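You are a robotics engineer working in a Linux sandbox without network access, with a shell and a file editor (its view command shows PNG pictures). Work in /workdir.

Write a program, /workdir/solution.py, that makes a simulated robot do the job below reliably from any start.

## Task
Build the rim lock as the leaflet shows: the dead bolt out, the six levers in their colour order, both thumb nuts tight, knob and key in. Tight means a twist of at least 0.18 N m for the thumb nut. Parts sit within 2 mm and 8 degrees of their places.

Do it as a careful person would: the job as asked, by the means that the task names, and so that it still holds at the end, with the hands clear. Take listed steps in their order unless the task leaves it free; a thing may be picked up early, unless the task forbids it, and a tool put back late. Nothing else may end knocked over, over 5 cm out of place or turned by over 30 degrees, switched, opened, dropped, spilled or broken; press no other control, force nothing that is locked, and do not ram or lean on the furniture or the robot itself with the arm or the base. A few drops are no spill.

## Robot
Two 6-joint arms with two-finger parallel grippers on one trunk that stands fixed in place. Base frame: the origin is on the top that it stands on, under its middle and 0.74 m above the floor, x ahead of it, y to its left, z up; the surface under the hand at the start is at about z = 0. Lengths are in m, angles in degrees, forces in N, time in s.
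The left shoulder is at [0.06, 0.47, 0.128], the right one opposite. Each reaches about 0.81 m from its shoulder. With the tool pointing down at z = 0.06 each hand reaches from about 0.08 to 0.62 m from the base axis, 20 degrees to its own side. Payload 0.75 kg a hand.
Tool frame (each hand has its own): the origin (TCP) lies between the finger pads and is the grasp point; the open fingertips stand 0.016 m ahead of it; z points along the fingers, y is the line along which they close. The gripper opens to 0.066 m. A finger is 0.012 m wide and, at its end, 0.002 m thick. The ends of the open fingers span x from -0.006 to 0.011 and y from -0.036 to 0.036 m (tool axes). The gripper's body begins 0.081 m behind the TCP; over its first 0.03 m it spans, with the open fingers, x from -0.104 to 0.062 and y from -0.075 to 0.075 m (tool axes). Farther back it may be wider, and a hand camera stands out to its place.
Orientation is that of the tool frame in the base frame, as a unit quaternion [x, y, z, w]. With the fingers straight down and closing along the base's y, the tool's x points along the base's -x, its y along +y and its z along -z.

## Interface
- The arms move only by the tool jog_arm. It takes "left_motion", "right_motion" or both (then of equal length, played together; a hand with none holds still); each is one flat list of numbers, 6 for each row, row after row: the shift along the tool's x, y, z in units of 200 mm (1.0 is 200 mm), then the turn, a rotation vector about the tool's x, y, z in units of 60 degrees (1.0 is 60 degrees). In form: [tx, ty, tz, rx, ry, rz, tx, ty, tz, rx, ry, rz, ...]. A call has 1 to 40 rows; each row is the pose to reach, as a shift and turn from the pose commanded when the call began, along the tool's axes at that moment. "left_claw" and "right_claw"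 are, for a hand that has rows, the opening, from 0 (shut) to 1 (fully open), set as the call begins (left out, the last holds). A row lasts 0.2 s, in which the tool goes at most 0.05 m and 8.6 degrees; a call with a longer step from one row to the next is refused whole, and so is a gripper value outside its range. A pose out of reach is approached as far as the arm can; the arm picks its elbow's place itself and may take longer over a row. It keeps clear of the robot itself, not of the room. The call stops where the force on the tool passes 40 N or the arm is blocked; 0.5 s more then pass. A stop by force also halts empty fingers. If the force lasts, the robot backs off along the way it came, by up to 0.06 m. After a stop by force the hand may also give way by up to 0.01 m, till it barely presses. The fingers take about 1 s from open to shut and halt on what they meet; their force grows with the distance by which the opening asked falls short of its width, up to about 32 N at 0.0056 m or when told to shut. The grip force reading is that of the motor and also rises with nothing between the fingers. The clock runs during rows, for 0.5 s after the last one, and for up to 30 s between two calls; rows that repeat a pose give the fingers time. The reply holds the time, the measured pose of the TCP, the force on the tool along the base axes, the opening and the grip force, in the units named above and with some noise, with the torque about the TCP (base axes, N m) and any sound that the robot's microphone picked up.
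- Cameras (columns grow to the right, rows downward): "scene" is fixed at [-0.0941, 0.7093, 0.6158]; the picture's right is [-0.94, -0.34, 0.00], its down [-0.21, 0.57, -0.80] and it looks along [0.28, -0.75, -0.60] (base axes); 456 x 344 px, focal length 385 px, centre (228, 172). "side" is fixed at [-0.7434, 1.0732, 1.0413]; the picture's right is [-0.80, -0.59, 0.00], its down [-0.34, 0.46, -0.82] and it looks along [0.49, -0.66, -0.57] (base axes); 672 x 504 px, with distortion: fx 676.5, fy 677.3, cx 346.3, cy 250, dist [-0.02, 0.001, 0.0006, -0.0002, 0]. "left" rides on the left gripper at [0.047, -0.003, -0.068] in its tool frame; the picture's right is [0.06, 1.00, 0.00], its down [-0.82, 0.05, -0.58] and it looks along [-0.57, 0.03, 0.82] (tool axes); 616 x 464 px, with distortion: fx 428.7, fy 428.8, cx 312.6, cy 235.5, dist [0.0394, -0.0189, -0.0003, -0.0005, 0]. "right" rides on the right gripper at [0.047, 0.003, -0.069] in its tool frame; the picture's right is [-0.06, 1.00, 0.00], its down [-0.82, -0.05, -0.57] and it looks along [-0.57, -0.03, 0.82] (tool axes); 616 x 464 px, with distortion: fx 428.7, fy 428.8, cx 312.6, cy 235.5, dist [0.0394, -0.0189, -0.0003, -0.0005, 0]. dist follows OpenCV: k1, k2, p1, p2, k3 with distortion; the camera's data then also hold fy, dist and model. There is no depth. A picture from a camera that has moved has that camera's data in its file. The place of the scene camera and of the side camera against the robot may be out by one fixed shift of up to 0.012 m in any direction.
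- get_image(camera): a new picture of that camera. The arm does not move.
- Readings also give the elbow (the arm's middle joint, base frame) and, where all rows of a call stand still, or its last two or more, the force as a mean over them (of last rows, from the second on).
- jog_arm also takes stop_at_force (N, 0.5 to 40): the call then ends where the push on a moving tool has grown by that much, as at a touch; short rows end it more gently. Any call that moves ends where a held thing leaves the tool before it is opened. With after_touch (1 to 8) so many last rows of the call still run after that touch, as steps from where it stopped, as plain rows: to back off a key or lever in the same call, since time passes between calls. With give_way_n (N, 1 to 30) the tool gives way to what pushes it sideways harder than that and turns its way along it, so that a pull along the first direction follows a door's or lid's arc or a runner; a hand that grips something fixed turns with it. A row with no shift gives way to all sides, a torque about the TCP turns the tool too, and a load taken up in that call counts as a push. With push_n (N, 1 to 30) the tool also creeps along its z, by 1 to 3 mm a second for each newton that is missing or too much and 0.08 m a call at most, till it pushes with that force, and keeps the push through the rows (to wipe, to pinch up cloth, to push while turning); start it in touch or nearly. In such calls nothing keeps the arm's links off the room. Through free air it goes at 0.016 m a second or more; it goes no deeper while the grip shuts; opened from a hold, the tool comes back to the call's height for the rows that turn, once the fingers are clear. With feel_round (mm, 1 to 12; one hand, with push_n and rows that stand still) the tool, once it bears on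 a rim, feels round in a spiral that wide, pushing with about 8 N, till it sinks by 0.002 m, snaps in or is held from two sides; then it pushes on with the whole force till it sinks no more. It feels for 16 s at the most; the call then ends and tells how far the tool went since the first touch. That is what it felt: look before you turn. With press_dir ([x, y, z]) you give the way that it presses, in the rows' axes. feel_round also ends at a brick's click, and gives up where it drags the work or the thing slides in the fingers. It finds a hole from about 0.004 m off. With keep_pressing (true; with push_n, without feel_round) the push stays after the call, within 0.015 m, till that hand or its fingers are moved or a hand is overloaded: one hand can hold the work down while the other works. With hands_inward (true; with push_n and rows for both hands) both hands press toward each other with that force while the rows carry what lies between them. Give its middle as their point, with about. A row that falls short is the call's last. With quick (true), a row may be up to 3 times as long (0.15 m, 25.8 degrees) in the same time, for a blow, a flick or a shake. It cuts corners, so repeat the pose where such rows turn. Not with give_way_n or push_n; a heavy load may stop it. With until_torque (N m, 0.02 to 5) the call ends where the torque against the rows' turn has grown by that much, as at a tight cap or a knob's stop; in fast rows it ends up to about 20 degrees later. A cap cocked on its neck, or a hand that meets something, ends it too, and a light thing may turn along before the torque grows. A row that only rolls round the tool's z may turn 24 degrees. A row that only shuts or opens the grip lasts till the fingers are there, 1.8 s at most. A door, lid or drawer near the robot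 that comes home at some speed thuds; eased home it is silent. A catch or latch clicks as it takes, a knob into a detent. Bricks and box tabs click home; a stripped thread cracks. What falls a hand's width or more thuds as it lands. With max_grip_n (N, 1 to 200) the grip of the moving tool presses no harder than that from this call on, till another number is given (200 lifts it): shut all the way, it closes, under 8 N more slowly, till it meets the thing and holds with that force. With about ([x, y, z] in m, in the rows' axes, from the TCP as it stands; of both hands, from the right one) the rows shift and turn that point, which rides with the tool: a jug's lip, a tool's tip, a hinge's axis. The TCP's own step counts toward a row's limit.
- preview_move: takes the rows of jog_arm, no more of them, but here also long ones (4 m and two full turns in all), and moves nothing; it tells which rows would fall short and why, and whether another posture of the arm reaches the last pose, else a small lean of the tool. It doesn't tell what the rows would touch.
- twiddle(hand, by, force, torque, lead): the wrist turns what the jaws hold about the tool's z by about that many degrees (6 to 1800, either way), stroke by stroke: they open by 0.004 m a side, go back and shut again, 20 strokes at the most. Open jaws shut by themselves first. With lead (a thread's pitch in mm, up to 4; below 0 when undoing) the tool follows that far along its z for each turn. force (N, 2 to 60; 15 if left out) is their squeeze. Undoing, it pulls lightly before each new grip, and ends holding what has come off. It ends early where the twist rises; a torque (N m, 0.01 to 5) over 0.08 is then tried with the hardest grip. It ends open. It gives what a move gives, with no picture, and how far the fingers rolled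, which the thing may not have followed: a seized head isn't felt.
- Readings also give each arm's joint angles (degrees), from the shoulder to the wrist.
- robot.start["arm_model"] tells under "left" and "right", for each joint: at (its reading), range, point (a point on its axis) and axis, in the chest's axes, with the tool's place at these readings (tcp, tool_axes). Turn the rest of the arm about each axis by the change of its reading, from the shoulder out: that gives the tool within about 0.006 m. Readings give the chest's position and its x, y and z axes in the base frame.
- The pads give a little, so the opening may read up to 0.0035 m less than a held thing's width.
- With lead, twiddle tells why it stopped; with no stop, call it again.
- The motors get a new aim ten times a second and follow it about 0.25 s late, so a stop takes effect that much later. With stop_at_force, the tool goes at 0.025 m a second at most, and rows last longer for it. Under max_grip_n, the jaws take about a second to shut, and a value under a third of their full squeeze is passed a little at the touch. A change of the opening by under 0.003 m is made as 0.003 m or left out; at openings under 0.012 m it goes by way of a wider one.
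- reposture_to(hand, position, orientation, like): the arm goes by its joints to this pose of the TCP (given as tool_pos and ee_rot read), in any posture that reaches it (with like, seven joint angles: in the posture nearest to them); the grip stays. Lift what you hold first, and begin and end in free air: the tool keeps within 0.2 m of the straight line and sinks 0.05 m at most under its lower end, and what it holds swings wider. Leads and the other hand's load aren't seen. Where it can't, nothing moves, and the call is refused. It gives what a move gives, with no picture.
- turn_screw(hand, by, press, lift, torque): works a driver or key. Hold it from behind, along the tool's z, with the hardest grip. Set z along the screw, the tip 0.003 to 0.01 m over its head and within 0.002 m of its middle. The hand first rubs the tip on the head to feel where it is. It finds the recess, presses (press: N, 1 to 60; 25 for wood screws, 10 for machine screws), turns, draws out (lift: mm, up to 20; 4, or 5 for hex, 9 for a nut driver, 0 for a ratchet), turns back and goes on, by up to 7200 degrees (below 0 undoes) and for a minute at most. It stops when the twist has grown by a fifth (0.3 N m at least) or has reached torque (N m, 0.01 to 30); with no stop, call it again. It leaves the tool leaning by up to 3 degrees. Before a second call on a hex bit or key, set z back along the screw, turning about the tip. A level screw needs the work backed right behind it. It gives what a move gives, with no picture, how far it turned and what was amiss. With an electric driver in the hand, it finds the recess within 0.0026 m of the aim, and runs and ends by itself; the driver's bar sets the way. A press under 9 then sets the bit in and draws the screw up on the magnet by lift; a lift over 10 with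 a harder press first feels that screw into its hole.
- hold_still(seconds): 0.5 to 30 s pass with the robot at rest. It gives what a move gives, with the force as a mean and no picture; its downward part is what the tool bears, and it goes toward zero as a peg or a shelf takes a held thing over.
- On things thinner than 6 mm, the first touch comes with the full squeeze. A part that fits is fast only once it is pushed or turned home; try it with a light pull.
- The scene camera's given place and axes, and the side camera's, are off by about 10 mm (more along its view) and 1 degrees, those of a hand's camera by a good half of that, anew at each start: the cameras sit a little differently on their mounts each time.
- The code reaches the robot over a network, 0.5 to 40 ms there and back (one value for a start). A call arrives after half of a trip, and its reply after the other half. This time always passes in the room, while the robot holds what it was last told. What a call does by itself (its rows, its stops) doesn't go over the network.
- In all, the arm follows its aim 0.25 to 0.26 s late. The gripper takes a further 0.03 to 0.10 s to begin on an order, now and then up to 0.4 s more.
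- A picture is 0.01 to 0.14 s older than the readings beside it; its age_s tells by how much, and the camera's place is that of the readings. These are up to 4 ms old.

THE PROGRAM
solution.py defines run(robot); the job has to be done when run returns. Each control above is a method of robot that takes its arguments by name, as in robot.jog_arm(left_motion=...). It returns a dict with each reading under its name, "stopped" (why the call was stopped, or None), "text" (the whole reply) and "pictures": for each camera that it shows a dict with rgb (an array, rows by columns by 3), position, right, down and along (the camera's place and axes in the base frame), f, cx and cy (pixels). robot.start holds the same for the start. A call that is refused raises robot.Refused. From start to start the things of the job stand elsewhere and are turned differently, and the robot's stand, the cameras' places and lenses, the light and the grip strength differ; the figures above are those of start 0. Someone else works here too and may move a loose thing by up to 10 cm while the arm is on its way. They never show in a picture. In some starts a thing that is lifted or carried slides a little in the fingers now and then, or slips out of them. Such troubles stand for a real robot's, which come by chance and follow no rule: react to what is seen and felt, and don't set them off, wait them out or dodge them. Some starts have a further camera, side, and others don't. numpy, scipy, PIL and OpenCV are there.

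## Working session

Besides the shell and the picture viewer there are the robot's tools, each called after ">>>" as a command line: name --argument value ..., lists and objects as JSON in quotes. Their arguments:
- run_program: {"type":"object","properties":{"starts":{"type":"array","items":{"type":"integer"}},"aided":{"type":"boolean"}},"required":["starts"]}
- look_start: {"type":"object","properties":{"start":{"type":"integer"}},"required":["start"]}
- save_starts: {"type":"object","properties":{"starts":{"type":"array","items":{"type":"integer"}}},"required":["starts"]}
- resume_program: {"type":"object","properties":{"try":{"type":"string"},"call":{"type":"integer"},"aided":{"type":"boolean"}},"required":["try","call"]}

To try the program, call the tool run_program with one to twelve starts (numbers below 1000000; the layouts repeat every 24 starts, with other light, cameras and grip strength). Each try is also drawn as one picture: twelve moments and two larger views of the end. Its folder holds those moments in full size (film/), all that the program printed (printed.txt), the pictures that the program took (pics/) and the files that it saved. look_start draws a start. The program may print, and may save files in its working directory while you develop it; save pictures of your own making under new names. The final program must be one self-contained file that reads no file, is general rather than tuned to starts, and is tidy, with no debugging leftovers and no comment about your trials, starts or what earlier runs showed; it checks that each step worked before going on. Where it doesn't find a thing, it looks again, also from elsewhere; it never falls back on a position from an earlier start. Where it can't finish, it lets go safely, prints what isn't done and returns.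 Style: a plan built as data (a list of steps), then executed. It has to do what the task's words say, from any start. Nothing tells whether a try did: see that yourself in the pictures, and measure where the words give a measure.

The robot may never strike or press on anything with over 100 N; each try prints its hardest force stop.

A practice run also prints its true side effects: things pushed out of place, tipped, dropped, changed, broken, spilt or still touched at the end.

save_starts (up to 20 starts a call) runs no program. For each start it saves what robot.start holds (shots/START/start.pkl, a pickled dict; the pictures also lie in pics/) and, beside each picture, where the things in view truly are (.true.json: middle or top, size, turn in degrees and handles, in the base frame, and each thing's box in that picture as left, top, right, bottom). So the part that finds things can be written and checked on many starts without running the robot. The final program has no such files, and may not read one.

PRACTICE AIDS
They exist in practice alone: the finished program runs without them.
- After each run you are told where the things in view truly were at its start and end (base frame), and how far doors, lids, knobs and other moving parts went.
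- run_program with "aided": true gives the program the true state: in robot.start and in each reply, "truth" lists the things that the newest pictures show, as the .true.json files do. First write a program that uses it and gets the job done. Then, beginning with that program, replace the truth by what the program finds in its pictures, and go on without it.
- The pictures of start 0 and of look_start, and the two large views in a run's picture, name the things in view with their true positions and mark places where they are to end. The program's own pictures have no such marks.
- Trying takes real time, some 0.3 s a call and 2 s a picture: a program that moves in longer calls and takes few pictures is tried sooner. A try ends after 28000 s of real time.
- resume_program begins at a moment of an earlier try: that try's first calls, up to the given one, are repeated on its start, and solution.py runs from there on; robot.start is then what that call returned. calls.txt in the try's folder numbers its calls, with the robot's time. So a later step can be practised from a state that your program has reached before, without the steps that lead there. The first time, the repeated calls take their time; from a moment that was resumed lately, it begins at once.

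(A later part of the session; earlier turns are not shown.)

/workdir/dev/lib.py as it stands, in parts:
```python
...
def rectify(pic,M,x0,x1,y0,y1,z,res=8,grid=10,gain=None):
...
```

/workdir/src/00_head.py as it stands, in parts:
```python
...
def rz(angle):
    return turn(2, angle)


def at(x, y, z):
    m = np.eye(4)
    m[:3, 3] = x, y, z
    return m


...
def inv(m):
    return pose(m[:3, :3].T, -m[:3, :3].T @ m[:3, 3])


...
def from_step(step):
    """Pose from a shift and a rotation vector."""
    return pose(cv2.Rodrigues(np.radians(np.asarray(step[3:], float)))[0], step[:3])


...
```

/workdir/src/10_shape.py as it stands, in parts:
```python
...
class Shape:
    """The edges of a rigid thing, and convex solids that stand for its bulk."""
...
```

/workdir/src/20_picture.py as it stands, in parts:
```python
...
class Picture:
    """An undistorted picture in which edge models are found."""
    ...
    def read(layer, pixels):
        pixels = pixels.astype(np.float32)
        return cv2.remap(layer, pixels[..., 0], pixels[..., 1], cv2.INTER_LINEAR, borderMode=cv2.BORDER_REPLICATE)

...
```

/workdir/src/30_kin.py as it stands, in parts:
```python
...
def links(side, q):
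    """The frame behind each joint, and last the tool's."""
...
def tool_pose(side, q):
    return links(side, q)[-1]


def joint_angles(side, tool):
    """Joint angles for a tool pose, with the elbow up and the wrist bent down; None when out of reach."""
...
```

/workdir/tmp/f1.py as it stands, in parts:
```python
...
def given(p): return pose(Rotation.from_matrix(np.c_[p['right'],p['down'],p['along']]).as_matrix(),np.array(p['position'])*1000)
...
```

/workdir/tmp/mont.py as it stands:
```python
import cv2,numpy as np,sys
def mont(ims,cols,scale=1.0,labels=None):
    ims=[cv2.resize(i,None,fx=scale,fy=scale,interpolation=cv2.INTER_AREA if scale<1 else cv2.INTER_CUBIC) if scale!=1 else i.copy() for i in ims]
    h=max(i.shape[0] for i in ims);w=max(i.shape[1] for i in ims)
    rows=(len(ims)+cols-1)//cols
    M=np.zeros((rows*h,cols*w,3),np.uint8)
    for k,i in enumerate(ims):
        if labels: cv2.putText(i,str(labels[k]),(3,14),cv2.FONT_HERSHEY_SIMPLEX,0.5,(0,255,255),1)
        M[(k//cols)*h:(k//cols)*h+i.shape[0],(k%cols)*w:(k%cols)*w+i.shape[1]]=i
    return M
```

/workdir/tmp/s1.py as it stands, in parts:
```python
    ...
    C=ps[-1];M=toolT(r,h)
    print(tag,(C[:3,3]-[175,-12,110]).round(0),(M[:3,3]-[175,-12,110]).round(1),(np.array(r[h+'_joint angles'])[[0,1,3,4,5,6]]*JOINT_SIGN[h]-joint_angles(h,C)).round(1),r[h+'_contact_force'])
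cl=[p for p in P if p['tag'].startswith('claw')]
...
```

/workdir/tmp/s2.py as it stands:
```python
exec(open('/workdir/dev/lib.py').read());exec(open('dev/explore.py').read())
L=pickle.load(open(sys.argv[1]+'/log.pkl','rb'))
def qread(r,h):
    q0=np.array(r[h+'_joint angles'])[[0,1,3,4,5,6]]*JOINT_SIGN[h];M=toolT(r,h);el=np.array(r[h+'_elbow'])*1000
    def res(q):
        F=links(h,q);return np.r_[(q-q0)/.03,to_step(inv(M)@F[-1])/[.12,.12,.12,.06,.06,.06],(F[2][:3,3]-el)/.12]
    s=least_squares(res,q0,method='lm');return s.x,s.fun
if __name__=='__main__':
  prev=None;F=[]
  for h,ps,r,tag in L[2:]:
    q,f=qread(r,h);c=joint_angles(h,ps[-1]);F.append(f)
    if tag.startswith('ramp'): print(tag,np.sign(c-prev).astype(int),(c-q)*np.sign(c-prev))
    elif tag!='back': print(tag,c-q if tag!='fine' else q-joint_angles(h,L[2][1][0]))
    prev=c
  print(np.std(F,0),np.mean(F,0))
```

```bash
cd /workdir; cat > dev/cal0.py <<'E'
exec(open('/workdir/dev/lib.py').read());exec(open('/workdir/dev/explore.py').read())
XN={'right':from_step([46.45,2.75,-68.08,-26.9,-28.48,90.2]),'left':from_step([47.98,-2.62,-69.45,-28.08,-26.47,83.59])}
_,_,XI=pickle.load(open('/workdir/tmp/kin5.pkl','rb'))
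OFF={'right':([0,.18,-.14,1.88,-1.6,1.56],[2.34,.3,-.49,0,-.1,1.56]),'left':([0,.21,-.31,-.43,2.33,-1.94],[2.23,0,-.28,0,-.12,-1.93])}
def fing(w):
    s=Shape()
    for sg in(1,-1):
        s.corners.append((np.array([(6.3,0,16.5),(6.3,1.5,16.5),(-3.7,1.5,16.3),(-3.7,0,16.3),(18,6.5,-45),(18,28.5,-45),(-25.5,28.5,-45),(-25.5,6,-45)])+[0,w/2,0])*[1,sg,1])
        s.corners.append((np.array([(x,y,z) for x in(-20,16) for y in(5,45) for z in(-22,-50)])+[0,w/2,0])*[1,sg,1])
    return s
def load(run):
    out=[]
    for p in pickle.load(open(f'/workdir/runs/{run}/pics.pkl','rb')):
        pic=Picture(p);h=p['hand'];q=joint_angles(h,pic.given@inv(XN[h]))
        pic.cam=tool_pose(h,q+OFF[h][0])@from_step(OFF[h][1])@inv(XI[h]);pic.tag=p['tag']
        pic.bl=[(fing(p['read'][h+'_grip_width']*1000),XI[h],1.)];out.append(pic)
    return out
E
cat > tmp/r1.py <<'E'
exec(open('/workdir/dev/cal0.py').read())
P=load('004_start0')
def R(i,W,*a,**k): return rectify(P[i],inv(P[i].cam)@W,*a,**k)
Wl=lambda x,y: at(x,y,0)@rz(-79)
ims=[R(36,Wl(99,195),-45,45,-22,22,23,10,5),R(44,Wl(156,206),-45,45,-22,22,23,10,5),R(8,at(41,-192,0)@rz(-94),-65,25,-22,22,23,10,5),R(12,at(97,-197,0)@rz(-94),-45,45,-22,22,25,10,5)]
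cv2.imwrite('tmp/a.png',mont(ims,2))
Wb=at(99,195,0)@rz(-79)
a=R(35,Wb,-150,50,-90,90,23,4.5,10);b=R(7,at(97,-197,0)@rz(-94),-75,135,-95,95,12,4.5,10)
cv2.imwrite('tmp/b.png',mont([a,b],2))
E
python3 tmp/r1.py
```

```text
(no output)
```

View /workdir/tmp/a.png

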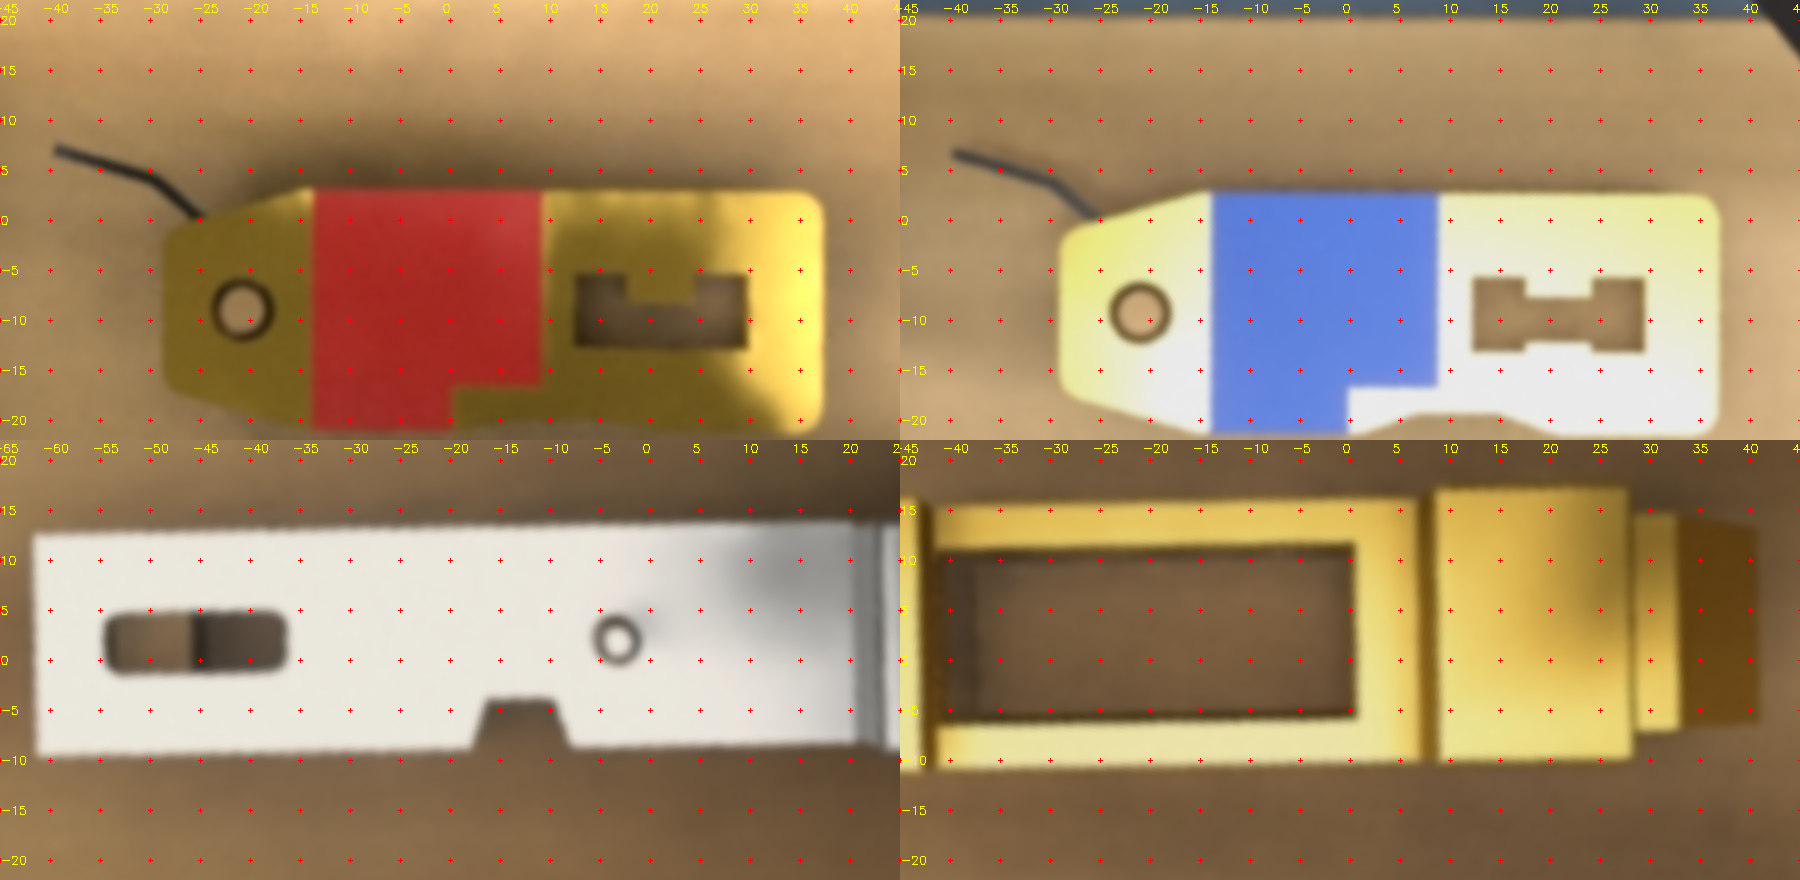

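View /workdir/tmp/b.png

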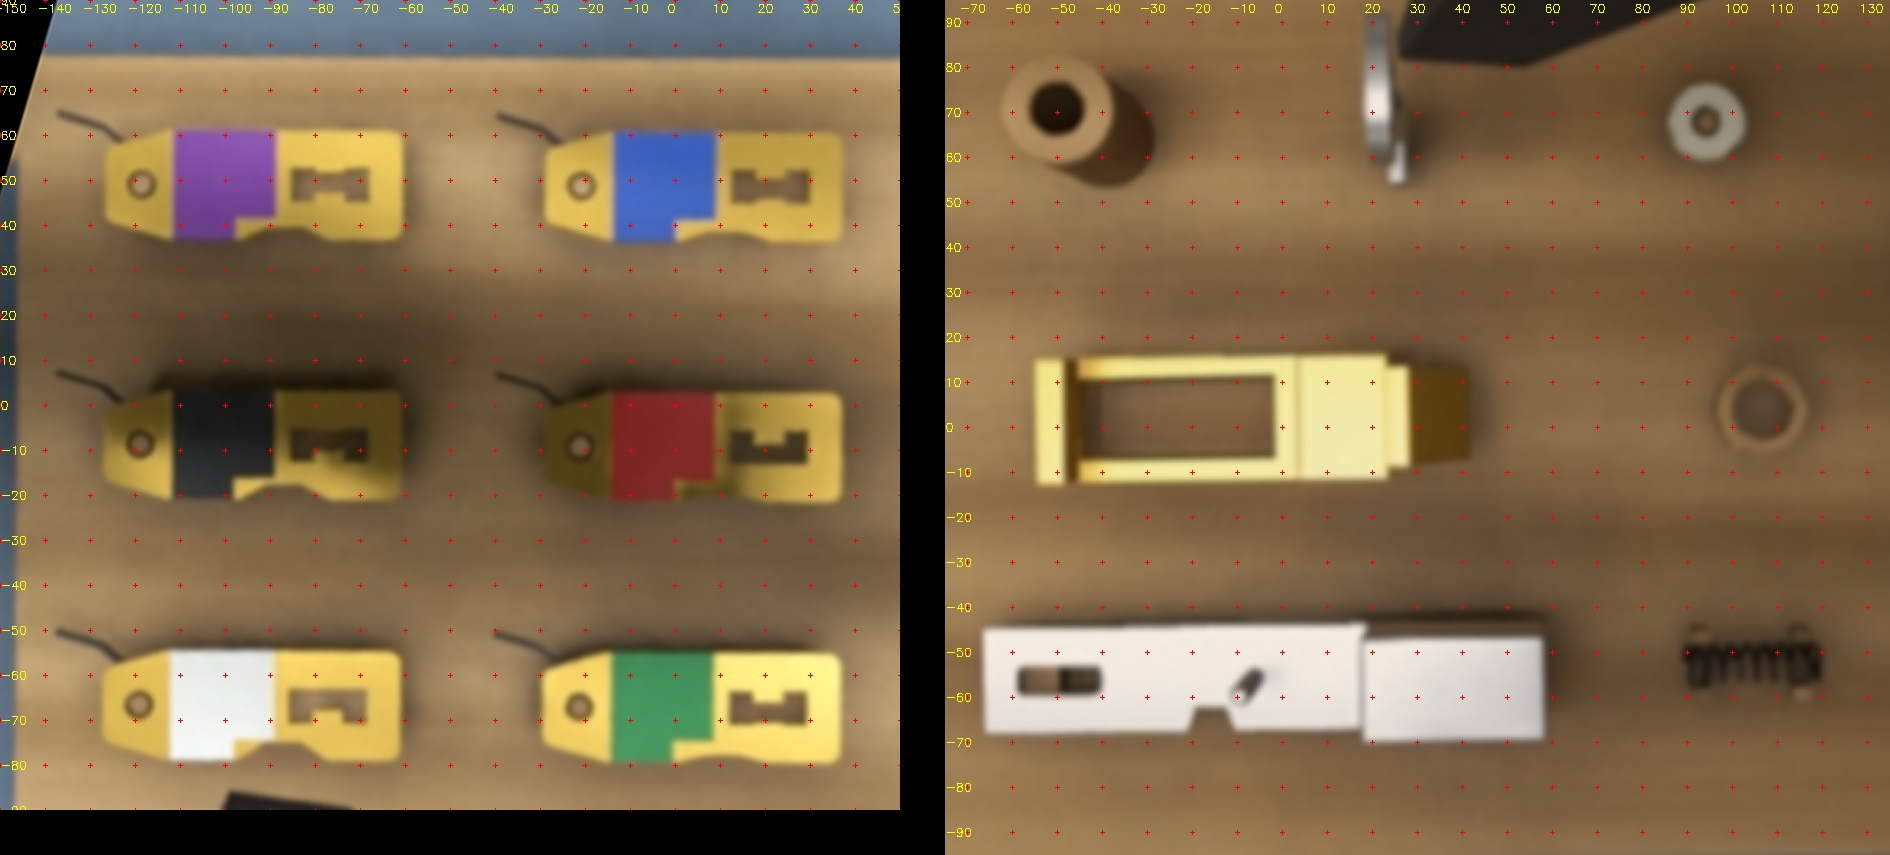

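```bash
cd /workdir; cat > tmp/s3.py <<'E'
exec(open('/workdir/dev/lib.py').read());exec(open('dev/explore.py').read())
src=open('tmp/s2.py').read();exec(src[src.index('def qread'):src.index('if __name__')])
def torques(r,h,q):
    F=links(h,q);ax=[F[0][:3,2],F[1][:3,1],F[2][:3,1],F[3][:3,2],F[4][:3,1],F[5][:3,2]]
    f=np.array(r[h+'_contact_force']);t=np.array(r[h+'_wrist_torque'])
    return np.array([ax[j]@(t+np.cross((F[6][:3,3]-F[j][:3,3])/1000,f)) for j in range(6)])
if __name__=='__main__':
 for run,h,sl in(('005','right',0),('005','left',0),('004','right',0),('006','right',4)):
  L=[l for l in pickle.load(open(f'runs/{run}_start0/log.pkl','rb'))[sl:] if l[0]==h]
  if run=='004':
      for l in L: l[1][-1][:3,3]*=1000
  Q=np.array([qread(l[2],h)[0] for l in L]);TAU=np.array([torques(l[2],h,q) for l,q in zip(L,Q)])
  def res(x,w=1):
      E=at(200,0,100)@from_step(x[:6])@at(-200,0,-100)
      C=np.array([joint_angles(h,E@l[1][-1]) for l in L])
      r=(C-Q)*x[6:12]+x[12:18]-TAU
      return np.r_[(r/[.25,.25,.2,.1,.1,.03]).ravel(),x[:6]*.1] if w else (r,C-Q)
  s=least_squares(res,np.r_[np.zeros(6),-4,-4,-4,-1,-1,-1,np.zeros(6)],loss='soft_l1');r,lag=res(s.x,0)
  print(run,h,len(L),'E',s.x[:6],'\n kp',s.x[6:12],'b',s.x[12:],'\n res',r.std(0),'tau sd',TAU.std(0),'lag sd',lag.std(0),'lag mean',lag.mean(0))
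E
python3 tmp/s3.py
```

```text
005 right 103 E [ 1.18  4.16 21.53  1.95 -1.79  0.31] 
 kp [-0.27  0.25 -1.68 -0.08  1.27 -0.09] b [ 0.14  0.64 -2.86 -0.05 -1.23  0.02] 
 res [0.25 0.48 0.72 0.11 0.73 0.03] tau sd [0.26 0.48 1.17 0.11 0.77 0.04] lag sd [0.22 0.57 0.59 0.24 0.28 0.35] lag mean [ 0.45 -1.91 -1.62 -0.84  0.72  0.22]
005 left 106 E [ 0.29 -0.96  9.98 -0.82 -1.37 -0.01] 
 kp [-0.21  0.13 -1.71 -0.08 -0.6  -0.13] b [-0.11  0.4  -0.31  0.02 -0.31 -0.03] 
 res [0.24 0.45 0.94 0.1  0.78 0.03] tau sd [0.25 0.45 1.09 0.1  0.8  0.05] lag sd [0.21 0.51 0.44 0.15 0.22 0.3 ] lag mean [-0.42 -1.92 -0.05  0.2  -0.1  -0.32]Traceback (most recent call last):
  File "/workdir/tmp/s3.py", line 18, in <module>
    s=least_squares(res,np.r_[np.zeros(6),-4,-4,-4,-1,-1,-1,np.zeros(6)],loss='soft_l1');r,lag=res(s.x,0)
    return func(*args, **kwargs)
    result = trf(vector_fun.fun, vector_fun.jac, x0, f0, J0, lb, ub, ftol, xtol,
                 gtol, max_nfev, x_scale, loss_function, tr_solver,
                 tr_options.copy(), verbose, callback=callback_wrapped)
    return trf_no_bounds(
        fun, jac, x0, f0, J0, ftol, xtol, gtol, max_nfev, x_scale,
        loss_function, tr_solver, tr_options, verbose, callback=callback)
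    f_new = fun(x_new)
    self._update_fun()
    ~~~~~~~~~~~~~~~~^^
    self.f = self.fun_wrapped(xp_copy(self.x))
             ~~~~~~~~~~~~~~~~^^^^^^^^^^^^^^^^^
    return np.atleast_1d(self.fun(x))
                         ~~~~~~~~^^^
    return self.f(x, *self.args, **self.kwargs)
           ~~~~~~^^^^^^^^^^^^^^^^^^^^^^^^^^^^^^
  File "/workdir/tmp/s3.py", line 15, in res
    C=np.array([joint_angles(h,E@l[1][-1]) for l in L])
ValueError: setting an array element with a sequence. The requested array has an inhomogeneous shape after 1 dimensions. The detected shape was (44,) + inhomogeneous part.
```

```bash
cd /workdir; ls; ls src dev tmp runs; wc -l src/*.py dev/*.py
```

```text
dev
pics
runs
shots
solution.py
src
start0
tmp
dev:
base0.py
cal0.py
explore.py
kin.py
lib.py
x_calib.py
x_fric.py

runs:
003_start0
004_start0
005_start0
006_start0

src:
00_head.py
10_shape.py
20_picture.py
30_kin.py

tmp:
X0.pkl
a.png
b.png
ba0.py
c1.py
c2.py
case0.pkl
case1.pkl
f1.py
f2.py
f3.py
fing.pkl
k1.py
k2.py
k3.py
kin5.pkl
m0.png
m1.png
mk_case.py
mont.py
r1.py
s1.py
s2.py
s3.py
   89 src/00_head.py
  102 src/10_shape.py
  132 src/20_picture.py
   42 src/30_kin.py
   31 dev/base0.py
   17 dev/cal0.py
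   44 dev/explore.py
   44 dev/kin.py
   73 dev/lib.py
   31 dev/x_calib.py
   27 dev/x_fric.py
  632 total
```

```bash
cd /workdir; cat src/00_head.py src/10_shape.py src/20_picture.py src/30_kin.py
```

```text
"""Builds the rim lock as its leaflet shows.  Lengths are in mm and angles in degrees."""
import itertools

import cv2
import numpy as np
from scipy.optimize import least_squares
from scipy.spatial import ConvexHull
from scipy.spatial.transform import Rotation


# ---------------------------------------------------------------- poses

def turn(axis, angle):
    c, s = np.cos(np.radians(angle)), np.sin(np.radians(angle))
    i, j = (axis + 1) % 3, (axis + 2) % 3
    m = np.eye(4)
    m[i, i], m[i, j], m[j, i], m[j, j] = c, -s, s, c
    return m


def rx(angle):
    return turn(0, angle)


def ry(angle):
    return turn(1, angle)


def rz(angle):
    return turn(2, angle)


def at(x, y, z):
    m = np.eye(4)
    m[:3, 3] = x, y, z
    return m


def pose(rotation, position):
    m = at(*position)
    m[:3, :3] = rotation[:3, :3]
    return m


def inv(m):
    return pose(m[:3, :3].T, -m[:3, :3].T @ m[:3, 3])


def apply(m, points):
    return np.asarray(points, float) @ m[:3, :3].T + m[:3, 3]


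def from_step(step):
    """Pose from a shift and a rotation vector."""
    return pose(cv2.Rodrigues(np.radians(np.asarray(step[3:], float)))[0], step[:3])


def to_step(m):
    return np.r_[m[:3, 3], Rotation.from_matrix(m[:3, :3]).as_rotvec(degrees=True)]


def carry(m):
    """Matrix that takes a small step in a thing's axes to the axes in which it has the pose m."""
    a = np.zeros((6, 6))
    a[:3, :3] = a[3:, 3:] = m[:3, :3]
    a[:3, 3:] = np.radians(np.cross(m[:3, 3], m[:3, :3].T).T)
    return a


def spread(*sigmas):
    return np.diag(np.square(np.array(sigmas, float)))


def unit(v):
    return v / np.maximum(np.linalg.norm(v, axis=-1, keepdims=True), 1e-12)


def heading(m):
    return np.degrees(np.arctan2(m[1, 0], m[0, 0]))


def lean(m):
    return np.degrees(np.arccos(np.clip(m[2, 2], -1, 1)))


def wrap(angle, period=360):
    return (angle + period / 2) % period - period / 2


# ---------------------------------------------------------------- edge models

def circle(x, y, radius, n=24, start=0):
    a = np.radians(start) + np.arange(n) * 2 * np.pi / n
    return np.c_[x + radius * np.cos(a), y + radius * np.sin(a)]


def rectangle(x0, x1, y0, y1, radius=0):
    if not radius:
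        return np.array([(x1, y1), (x0, y1), (x0, y0), (x1, y0)], float)
    centres = rectangle(x0 + radius, x1 - radius, y0 + radius, y1 - radius)
    return np.vstack([circle(*c, radius, 16, 90 * k)[:5] for k, c in enumerate(centres)])


class Shape:
    """The edges of a rigid thing, and convex solids that stand for its bulk."""

    def __init__(self):
        self.edges = np.zeros((0, 5, 3))  # two ends, the normals of two faces, (is sharp, 0, 0)
        self.corners = []
        self._solids = self._samples = None

    def loft(self, rings, hole=False, solid=True, place=np.eye(4)):
        """A skin over counter-clockwise rings of equally many points, from the bottom up."""
        rings = apply(place, rings)
        ahead = np.roll(rings, -1, axis=1)
        side = unit(np.cross(ahead[1:] - rings[:-1], rings[1:] - ahead[:-1])) * (-1 if hole else 1)
        cap = np.broadcast_to(place[:3, 2], side[:1].shape)
        faces = np.concatenate([-cap, side, cap])
        for a, b, m, n in ((rings, ahead, faces[:-1], faces[1:]),
                           (rings[:-1], rings[1:], side, np.roll(side, 1, axis=1))):
            sharp = (np.sum(m * n, axis=-1, keepdims=True) < 0.85) * np.array([1., 0, 0])
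            self.edges = np.vstack([self.edges, np.stack([a, b, m, n, sharp], axis=2).reshape(-1, 5, 3)])
        if solid and not hole:
            self.corners.append(rings.reshape(-1, 3))
        return self

    def prism(self, outline, z0, z1, **how):
        return self.loft([np.c_[outline, np.full(len(outline), z)] for z in (z0, z1)], **how)

    def box(self, x0, x1, y0, y1, z0, z1, **how):
        return self.prism(rectangle(x0, x1, y0, y1), z0, z1, **how)

    def lathe(self, x, y, profile, **how):
        return self.loft([np.c_[circle(x, y, r), np.full(24, z)] for r, z in profile], **how)

    def rod(self, x, y, radius, z0, z1, **how):
        return self.lathe(x, y, [(radius, z0), (radius, z1)], **how)

    def mark(self, points, normal=(0, 0, 1)):
        """An open line drawn on a face."""
        rows = [[a, b, normal, normal, (1, 0, 0)] for a, b in zip(points, points[1:])]
        self.edges = np.vstack([self.edges, np.array(rows, float)])
        return self

    def bulk(self, x0, x1, y0, y1, z0, z1):
        self.corners.append(np.array(list(itertools.product((x0, x1), (y0, y1), (z0, z1))), float))
        return self

    def add(self, other, place=np.eye(4), edges=True):
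        if edges:
            moved = other.edges.copy()
            moved[:, :2] = apply(place, moved[:, :2])
            moved[:, 2:4] = moved[:, 2:4] @ place[:3, :3].T
            self.edges = np.vstack([self.edges, moved])
        self.corners += [apply(place, c) for c in other.corners]
        return self

    @property
    def solids(self):
        if self._solids is None:
            self._solids = [np.unique(ConvexHull(c).equations.round(5), axis=0) for c in self.corners]
        return self._solids

    @property
    def samples(self):
        """Points about a millimetre apart on the edges: the edge of each, and how far along it."""
        if self._samples is None:
            length = np.linalg.norm(self.edges[:, 1] - self.edges[:, 0], axis=1)
            counts = np.ceil(length / np.clip(length / 30, 1.0, 4.0)).astype(int) * (length > 0.05)
            index = np.repeat(np.arange(len(counts)), counts)
            self._samples = index, np.concatenate([(np.arange(n) + 0.5) / max(n, 1) for n in counts])
        return self._samples

    def points(self, index, along):
        return self.edges[index, 0] + along[:, None] * (self.edges[index, 1] - self.edges[index, 0])

    def hides(self, eye, points, margin=-0.12):
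        """Which of the points the bulk, grown by the margin, hides from the eye."""
        hidden = np.zeros(len(points), bool)
        for planes in self.solids:
            a = planes[:, :3] @ eye + planes[:, 3] - margin
            b = points @ planes[:, :3].T + planes[:, 3] - margin
            near = ~((a > 0) & (b > 0)).any(axis=1)
            b = b[near]
            t = a / np.where(a == b, 1e-9, a - b)
            enter = np.where((a > 0) & (b <= 0), t, 0).max(axis=1)
            leave = np.where((a <= 0) & (b > 0), t, 1).min(axis=1)
            hidden[near] |= enter < leave
        return hidden


# ---------------------------------------------------------------- pictures

class Fit:
    """A pose in the camera, what the picture alone says about it, and how well the edges matched."""

    def __init__(self, place, info=np.zeros((6, 6)), pull=np.zeros(6), score=0.0, count=0):
        self.place, self.info, self.pull, self.score, self.count = place, info, pull, score, count


class Picture:
    """An undistorted picture in which edge models are found."""

    def __init__(self, shot):
        self.focal = np.array([shot["f"], shot.get("fy", shot["f"])])
        self.centre = np.array([shot["cx"], shot["cy"]])
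        self.size = shot["rgb"].shape[1::-1]
        lens = np.array([[self.focal[0], 0, self.centre[0]], [0, self.focal[1], self.centre[1]], [0, 0, 1]])
        maps = cv2.initUndistortRectifyMap(lens, np.array(shot.get("dist", np.zeros(5)), float), None, lens,
                                           self.size, cv2.CV_32FC1)
        raw = cv2.remap(shot["rgb"].astype(np.float32), *maps, cv2.INTER_CUBIC, borderMode=cv2.BORDER_REPLICATE)
        self.rgb = cv2.GaussianBlur(np.clip(raw, 0, 255), (0, 0), 0.8)
        self.slopes = [cv2.Scharr(self.rgb, cv2.CV_32F, *d) / 32 for d in ((1, 0), (0, 1))]
        level = cv2.GaussianBlur(self.rgb.mean(axis=2), (0, 0), 2)
        self.grain = float(np.percentile(np.linalg.norm(self.slopes[0], axis=2), 35))
        self.faint = (0.5 + 1.6 * self.grain + 0.02 * level).astype(np.float32)
        axes = np.c_[shot["right"], shot["down"], shot["along"]]
        self.given = pose(Rotation.from_matrix(axes).as_matrix(), np.array(shot["position"]) * 1000)

    def project(self, points):
        return points[..., :2] / np.maximum(points[..., 2:], 1e-3) * self.focal + self.centre

    def rays(self, pixels):
        flat = (np.asarray(pixels, float) - self.centre) / self.focal
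        return np.concatenate([flat, np.ones_like(flat[..., :1])], axis=-1)

    def inside(self, pixels, border=4):
        return np.all((pixels > border) & (pixels < np.array(self.size) - 1 - border), axis=-1)

    @staticmethod
    def read(layer, pixels):
        pixels = pixels.astype(np.float32)
        return cv2.remap(layer, pixels[..., 0], pixels[..., 1], cv2.INTER_LINEAR, borderMode=cv2.BORDER_REPLICATE)

    def visible(self, shape, place, blockers=()):
        """The edge samples of the shape that the camera sees; blockers are (shape, place, margin)."""
        index, along = shape.samples
        eye = inv(place)[:3, 3]
        points, edges = shape.points(index, along), shape.edges[index]
        facing = np.einsum("nkj,nj->nk", edges[:, 2:4], unit(eye - points))
        keep = np.where(edges[:, 4, 0] > 0, facing.max(axis=1) > 0.06, facing[:, 0] * facing[:, 1] < 0)
        keep &= np.linalg.norm(np.cross(unit(edges[:, 1] - edges[:, 0]), unit(eye - points)), axis=1) > 0.2
        seen = apply(place, points)
        keep &= (seen[:, 2] > 20) & self.inside(self.project(seen))
        for other, where, margin in [(shape, place, -0.12), *blockers]:
            k = np.flatnonzero(keep)
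            keep[k] = ~other.hides(inv(where)[:3, 3], apply(inv(where), seen[k]), margin)
        return index[keep], along[keep]

    def outline(self, shape, place, index, along):
        """Pixels of edge samples, and the edges' normals there."""
        points = shape.points(index, along)
        pixels = self.project(apply(place, points))
        ahead = self.project(apply(place, points + 0.1 * unit(shape.edges[index, 1] - shape.edges[index, 0])))
        return points, pixels, unit(ahead - pixels)[:, ::-1] * [1, -1]

    def across(self, pixels, normals):
        """Slope across edges with these normals, and how sure it is (0 to 1) that one runs there."""
        gx, gy = (self.read(s, pixels) for s in self.slopes)
        nx, ny = normals[:, None, :1], normals[:, None, 1:]
        slope = np.linalg.norm(gx * nx + gy * ny, axis=-1)
        clean = np.maximum(slope - 1.2 * np.linalg.norm(gy * nx - gx * ny, axis=-1), 0) ** 2
        return slope, clean / (clean + self.read(self.faint, pixels) ** 2)

    def edges_near(self, pixels, normals, reach):
        """For each sample the offsets of the edges found along its normal, and their weights."""
        offsets = np.arange(-int(reach) - 1, int(reach) + 2, dtype=float)
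        slope, sure = self.across(pixels[:, None] + offsets[None, :, None] * normals[:, None], normals)
        a, b, c = slope[:, :-2], slope[:, 1:-1], slope[:, 2:]
        peak = (b > a) & (b >= c)
        fine = np.where(peak, 0.5 * (a - c) / np.minimum(a - 2 * b + c, -1e-6), 0)
        return offsets[1:-1] + fine, peak * sure[:, 1:-1]

    def rates(self, place, points, normals):
        """How many pixels each sample moves along its normal for a step of the shape in its own axes."""
        seen = apply(place, points)
        scaled = normals * self.focal / seen[:, 2:]
        g = np.c_[scaled, -np.sum(scaled * seen[:, :2], axis=1) / seen[:, 2]] @ place[:3, :3]
        return np.c_[g, np.radians(np.cross(points, g))]

    def fit(self, shape, start, cov, blockers=(), reach=6.0, prior=None):
        """Pulls the shape onto the edges within reach pixels, held to the prior pose by cov."""
        stiff, prior = np.linalg.inv(cov), start if prior is None else prior
        place, index = start, None
        for width in [w for w in (16, 9, 5, 2.5) if w < reach] + [1.4, 0.8]:
            if index is None or width > 2:
                index, along = self.visible(shape, place, blockers)
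            if len(index) < 8:
                return Fit(start)
            points, pixels, normals = self.outline(shape, place, index, along)
            offsets, sure = self.edges_near(pixels, normals, 2.5 * width + 1)
            rates, rows = self.rates(place, points, normals), np.arange(len(index))
            # the samples of one edge err together, and so count for less than their number
            share = 1 / (0.25 + 0.03 * np.bincount(index)[index]) / max(1.0, (width / 2) ** 2)
            away, step = to_step(inv(prior) @ place), np.zeros(6)
            for _ in range(5):
                miss = offsets - (rates @ step)[:, None]
                weights = sure / (1 + (miss / width) ** 2) ** 2
                best = weights.argmax(axis=1)
                w = weights[rows, best] * share
                info = rates.T @ (rates * w[:, None])
                step = np.linalg.solve(info + stiff, rates.T @ (w * offsets[rows, best]) - stiff @ away)
            place = place @ from_step(step)
        miss = offsets[rows, best] - rates @ step
        score = np.mean(sure[rows, best] * np.exp(-0.5 * (miss / 0.9) ** 2))
        return Fit(place, info, rates.T @ (w * miss), float(score), len(index))

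    def slide(self, shape, place, reach, blockers=(), keep=1):
        """The best places of the shape when it is shifted across the view by up to reach pixels."""
        index, along = self.visible(shape, place, blockers)
        if len(index) < 8:
            return []
        pick = np.linspace(0, len(index) - 1, min(len(index), 260)).astype(int)
        points, pixels, normals = self.outline(shape, place, index[pick], along[pick])
        steps = np.arange(-reach, reach + 1, 2.0)
        shifts = np.stack(np.meshgrid(steps, steps), axis=-1).reshape(-1, 2)
        score = self.across(pixels[:, None] + shifts[None], normals)[1].mean(axis=0).reshape(len(steps), -1)
        peaks = np.flatnonzero(score >= cv2.dilate(score, np.ones((5, 5), np.uint8)))
        depth = apply(place, points)[:, 2].mean()
        return [(score.flat[k], at(*(shifts[k] / self.focal * depth), 0) @ place)
                for k in peaks[np.argsort(-score.flat[peaks])[:keep]]]


# ---------------------------------------------------------------- arm geometry

SHOULDER = {"left": (60, 470, 128), "right": (60, -470, 128)}
JOINT_SIGN = {"left": np.array([-1, 1, 1, -1, 1, -1]), "right": np.ones(6)}
JOINT_LOW = np.array([-175, -104, 2, -175, -105, -175])
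JOINT_HIGH = np.array([175, 70, 178, 175, 126, 175])
ELBOW_OFFSET, UPPER_ARM, FOREARM, HAND = 59.5, 300.0, 300.0, 199.7
DOWN = ry(180)


def links(side, q):
    """The frame behind each joint, and last the tool's."""
    frames = [at(*SHOULDER[side]) @ rz(q[0])]
    for step in (ry(q[1]), at(ELBOW_OFFSET, 0, UPPER_ARM) @ ry(q[2]), at(0, 0, FOREARM) @ rz(q[3]),
                 ry(q[4]), rz(q[5]), at(0, 0, HAND)):
        frames.append(frames[-1] @ step)
    return frames


def tool_pose(side, q):
    return links(side, q)[-1]


def joint_angles(side, tool):
    """Joint angles for a tool pose, with the elbow up and the wrist bent down; None when out of reach."""
    wrist = tool[:3, 3] - HAND * tool[:3, 2] - SHOULDER[side]
    upper = np.hypot(ELBOW_OFFSET, UPPER_ARM)
    cosine = (wrist @ wrist - upper ** 2 - FOREARM ** 2) / (2 * upper * FOREARM)
    if abs(cosine) > 1:
        return None
    bend, offset = np.arccos(cosine), np.arctan2(ELBOW_OFFSET, UPPER_ARM)
    rise = np.arctan2(np.hypot(*wrist[:2]), wrist[2]) - np.arctan2(FOREARM * np.sin(bend), upper + FOREARM * cosine)
    q = np.degrees([np.arctan2(wrist[1], wrist[0]), rise - offset, bend + offset])
    w = (rz(q[0]) @ ry(q[1] + q[2]))[:3, :3].T @ tool[:3, :3]
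    return np.r_[q, np.degrees([np.arctan2(w[1, 2], w[0, 2]), np.arccos(np.clip(w[2, 2], -1, 1)),
                                np.arctan2(w[2, 1], -w[2, 0])])]


def joint_room(q):
    return -np.inf if q is None else min((q - JOINT_LOW).min(), (JOINT_HIGH - q).min())
```

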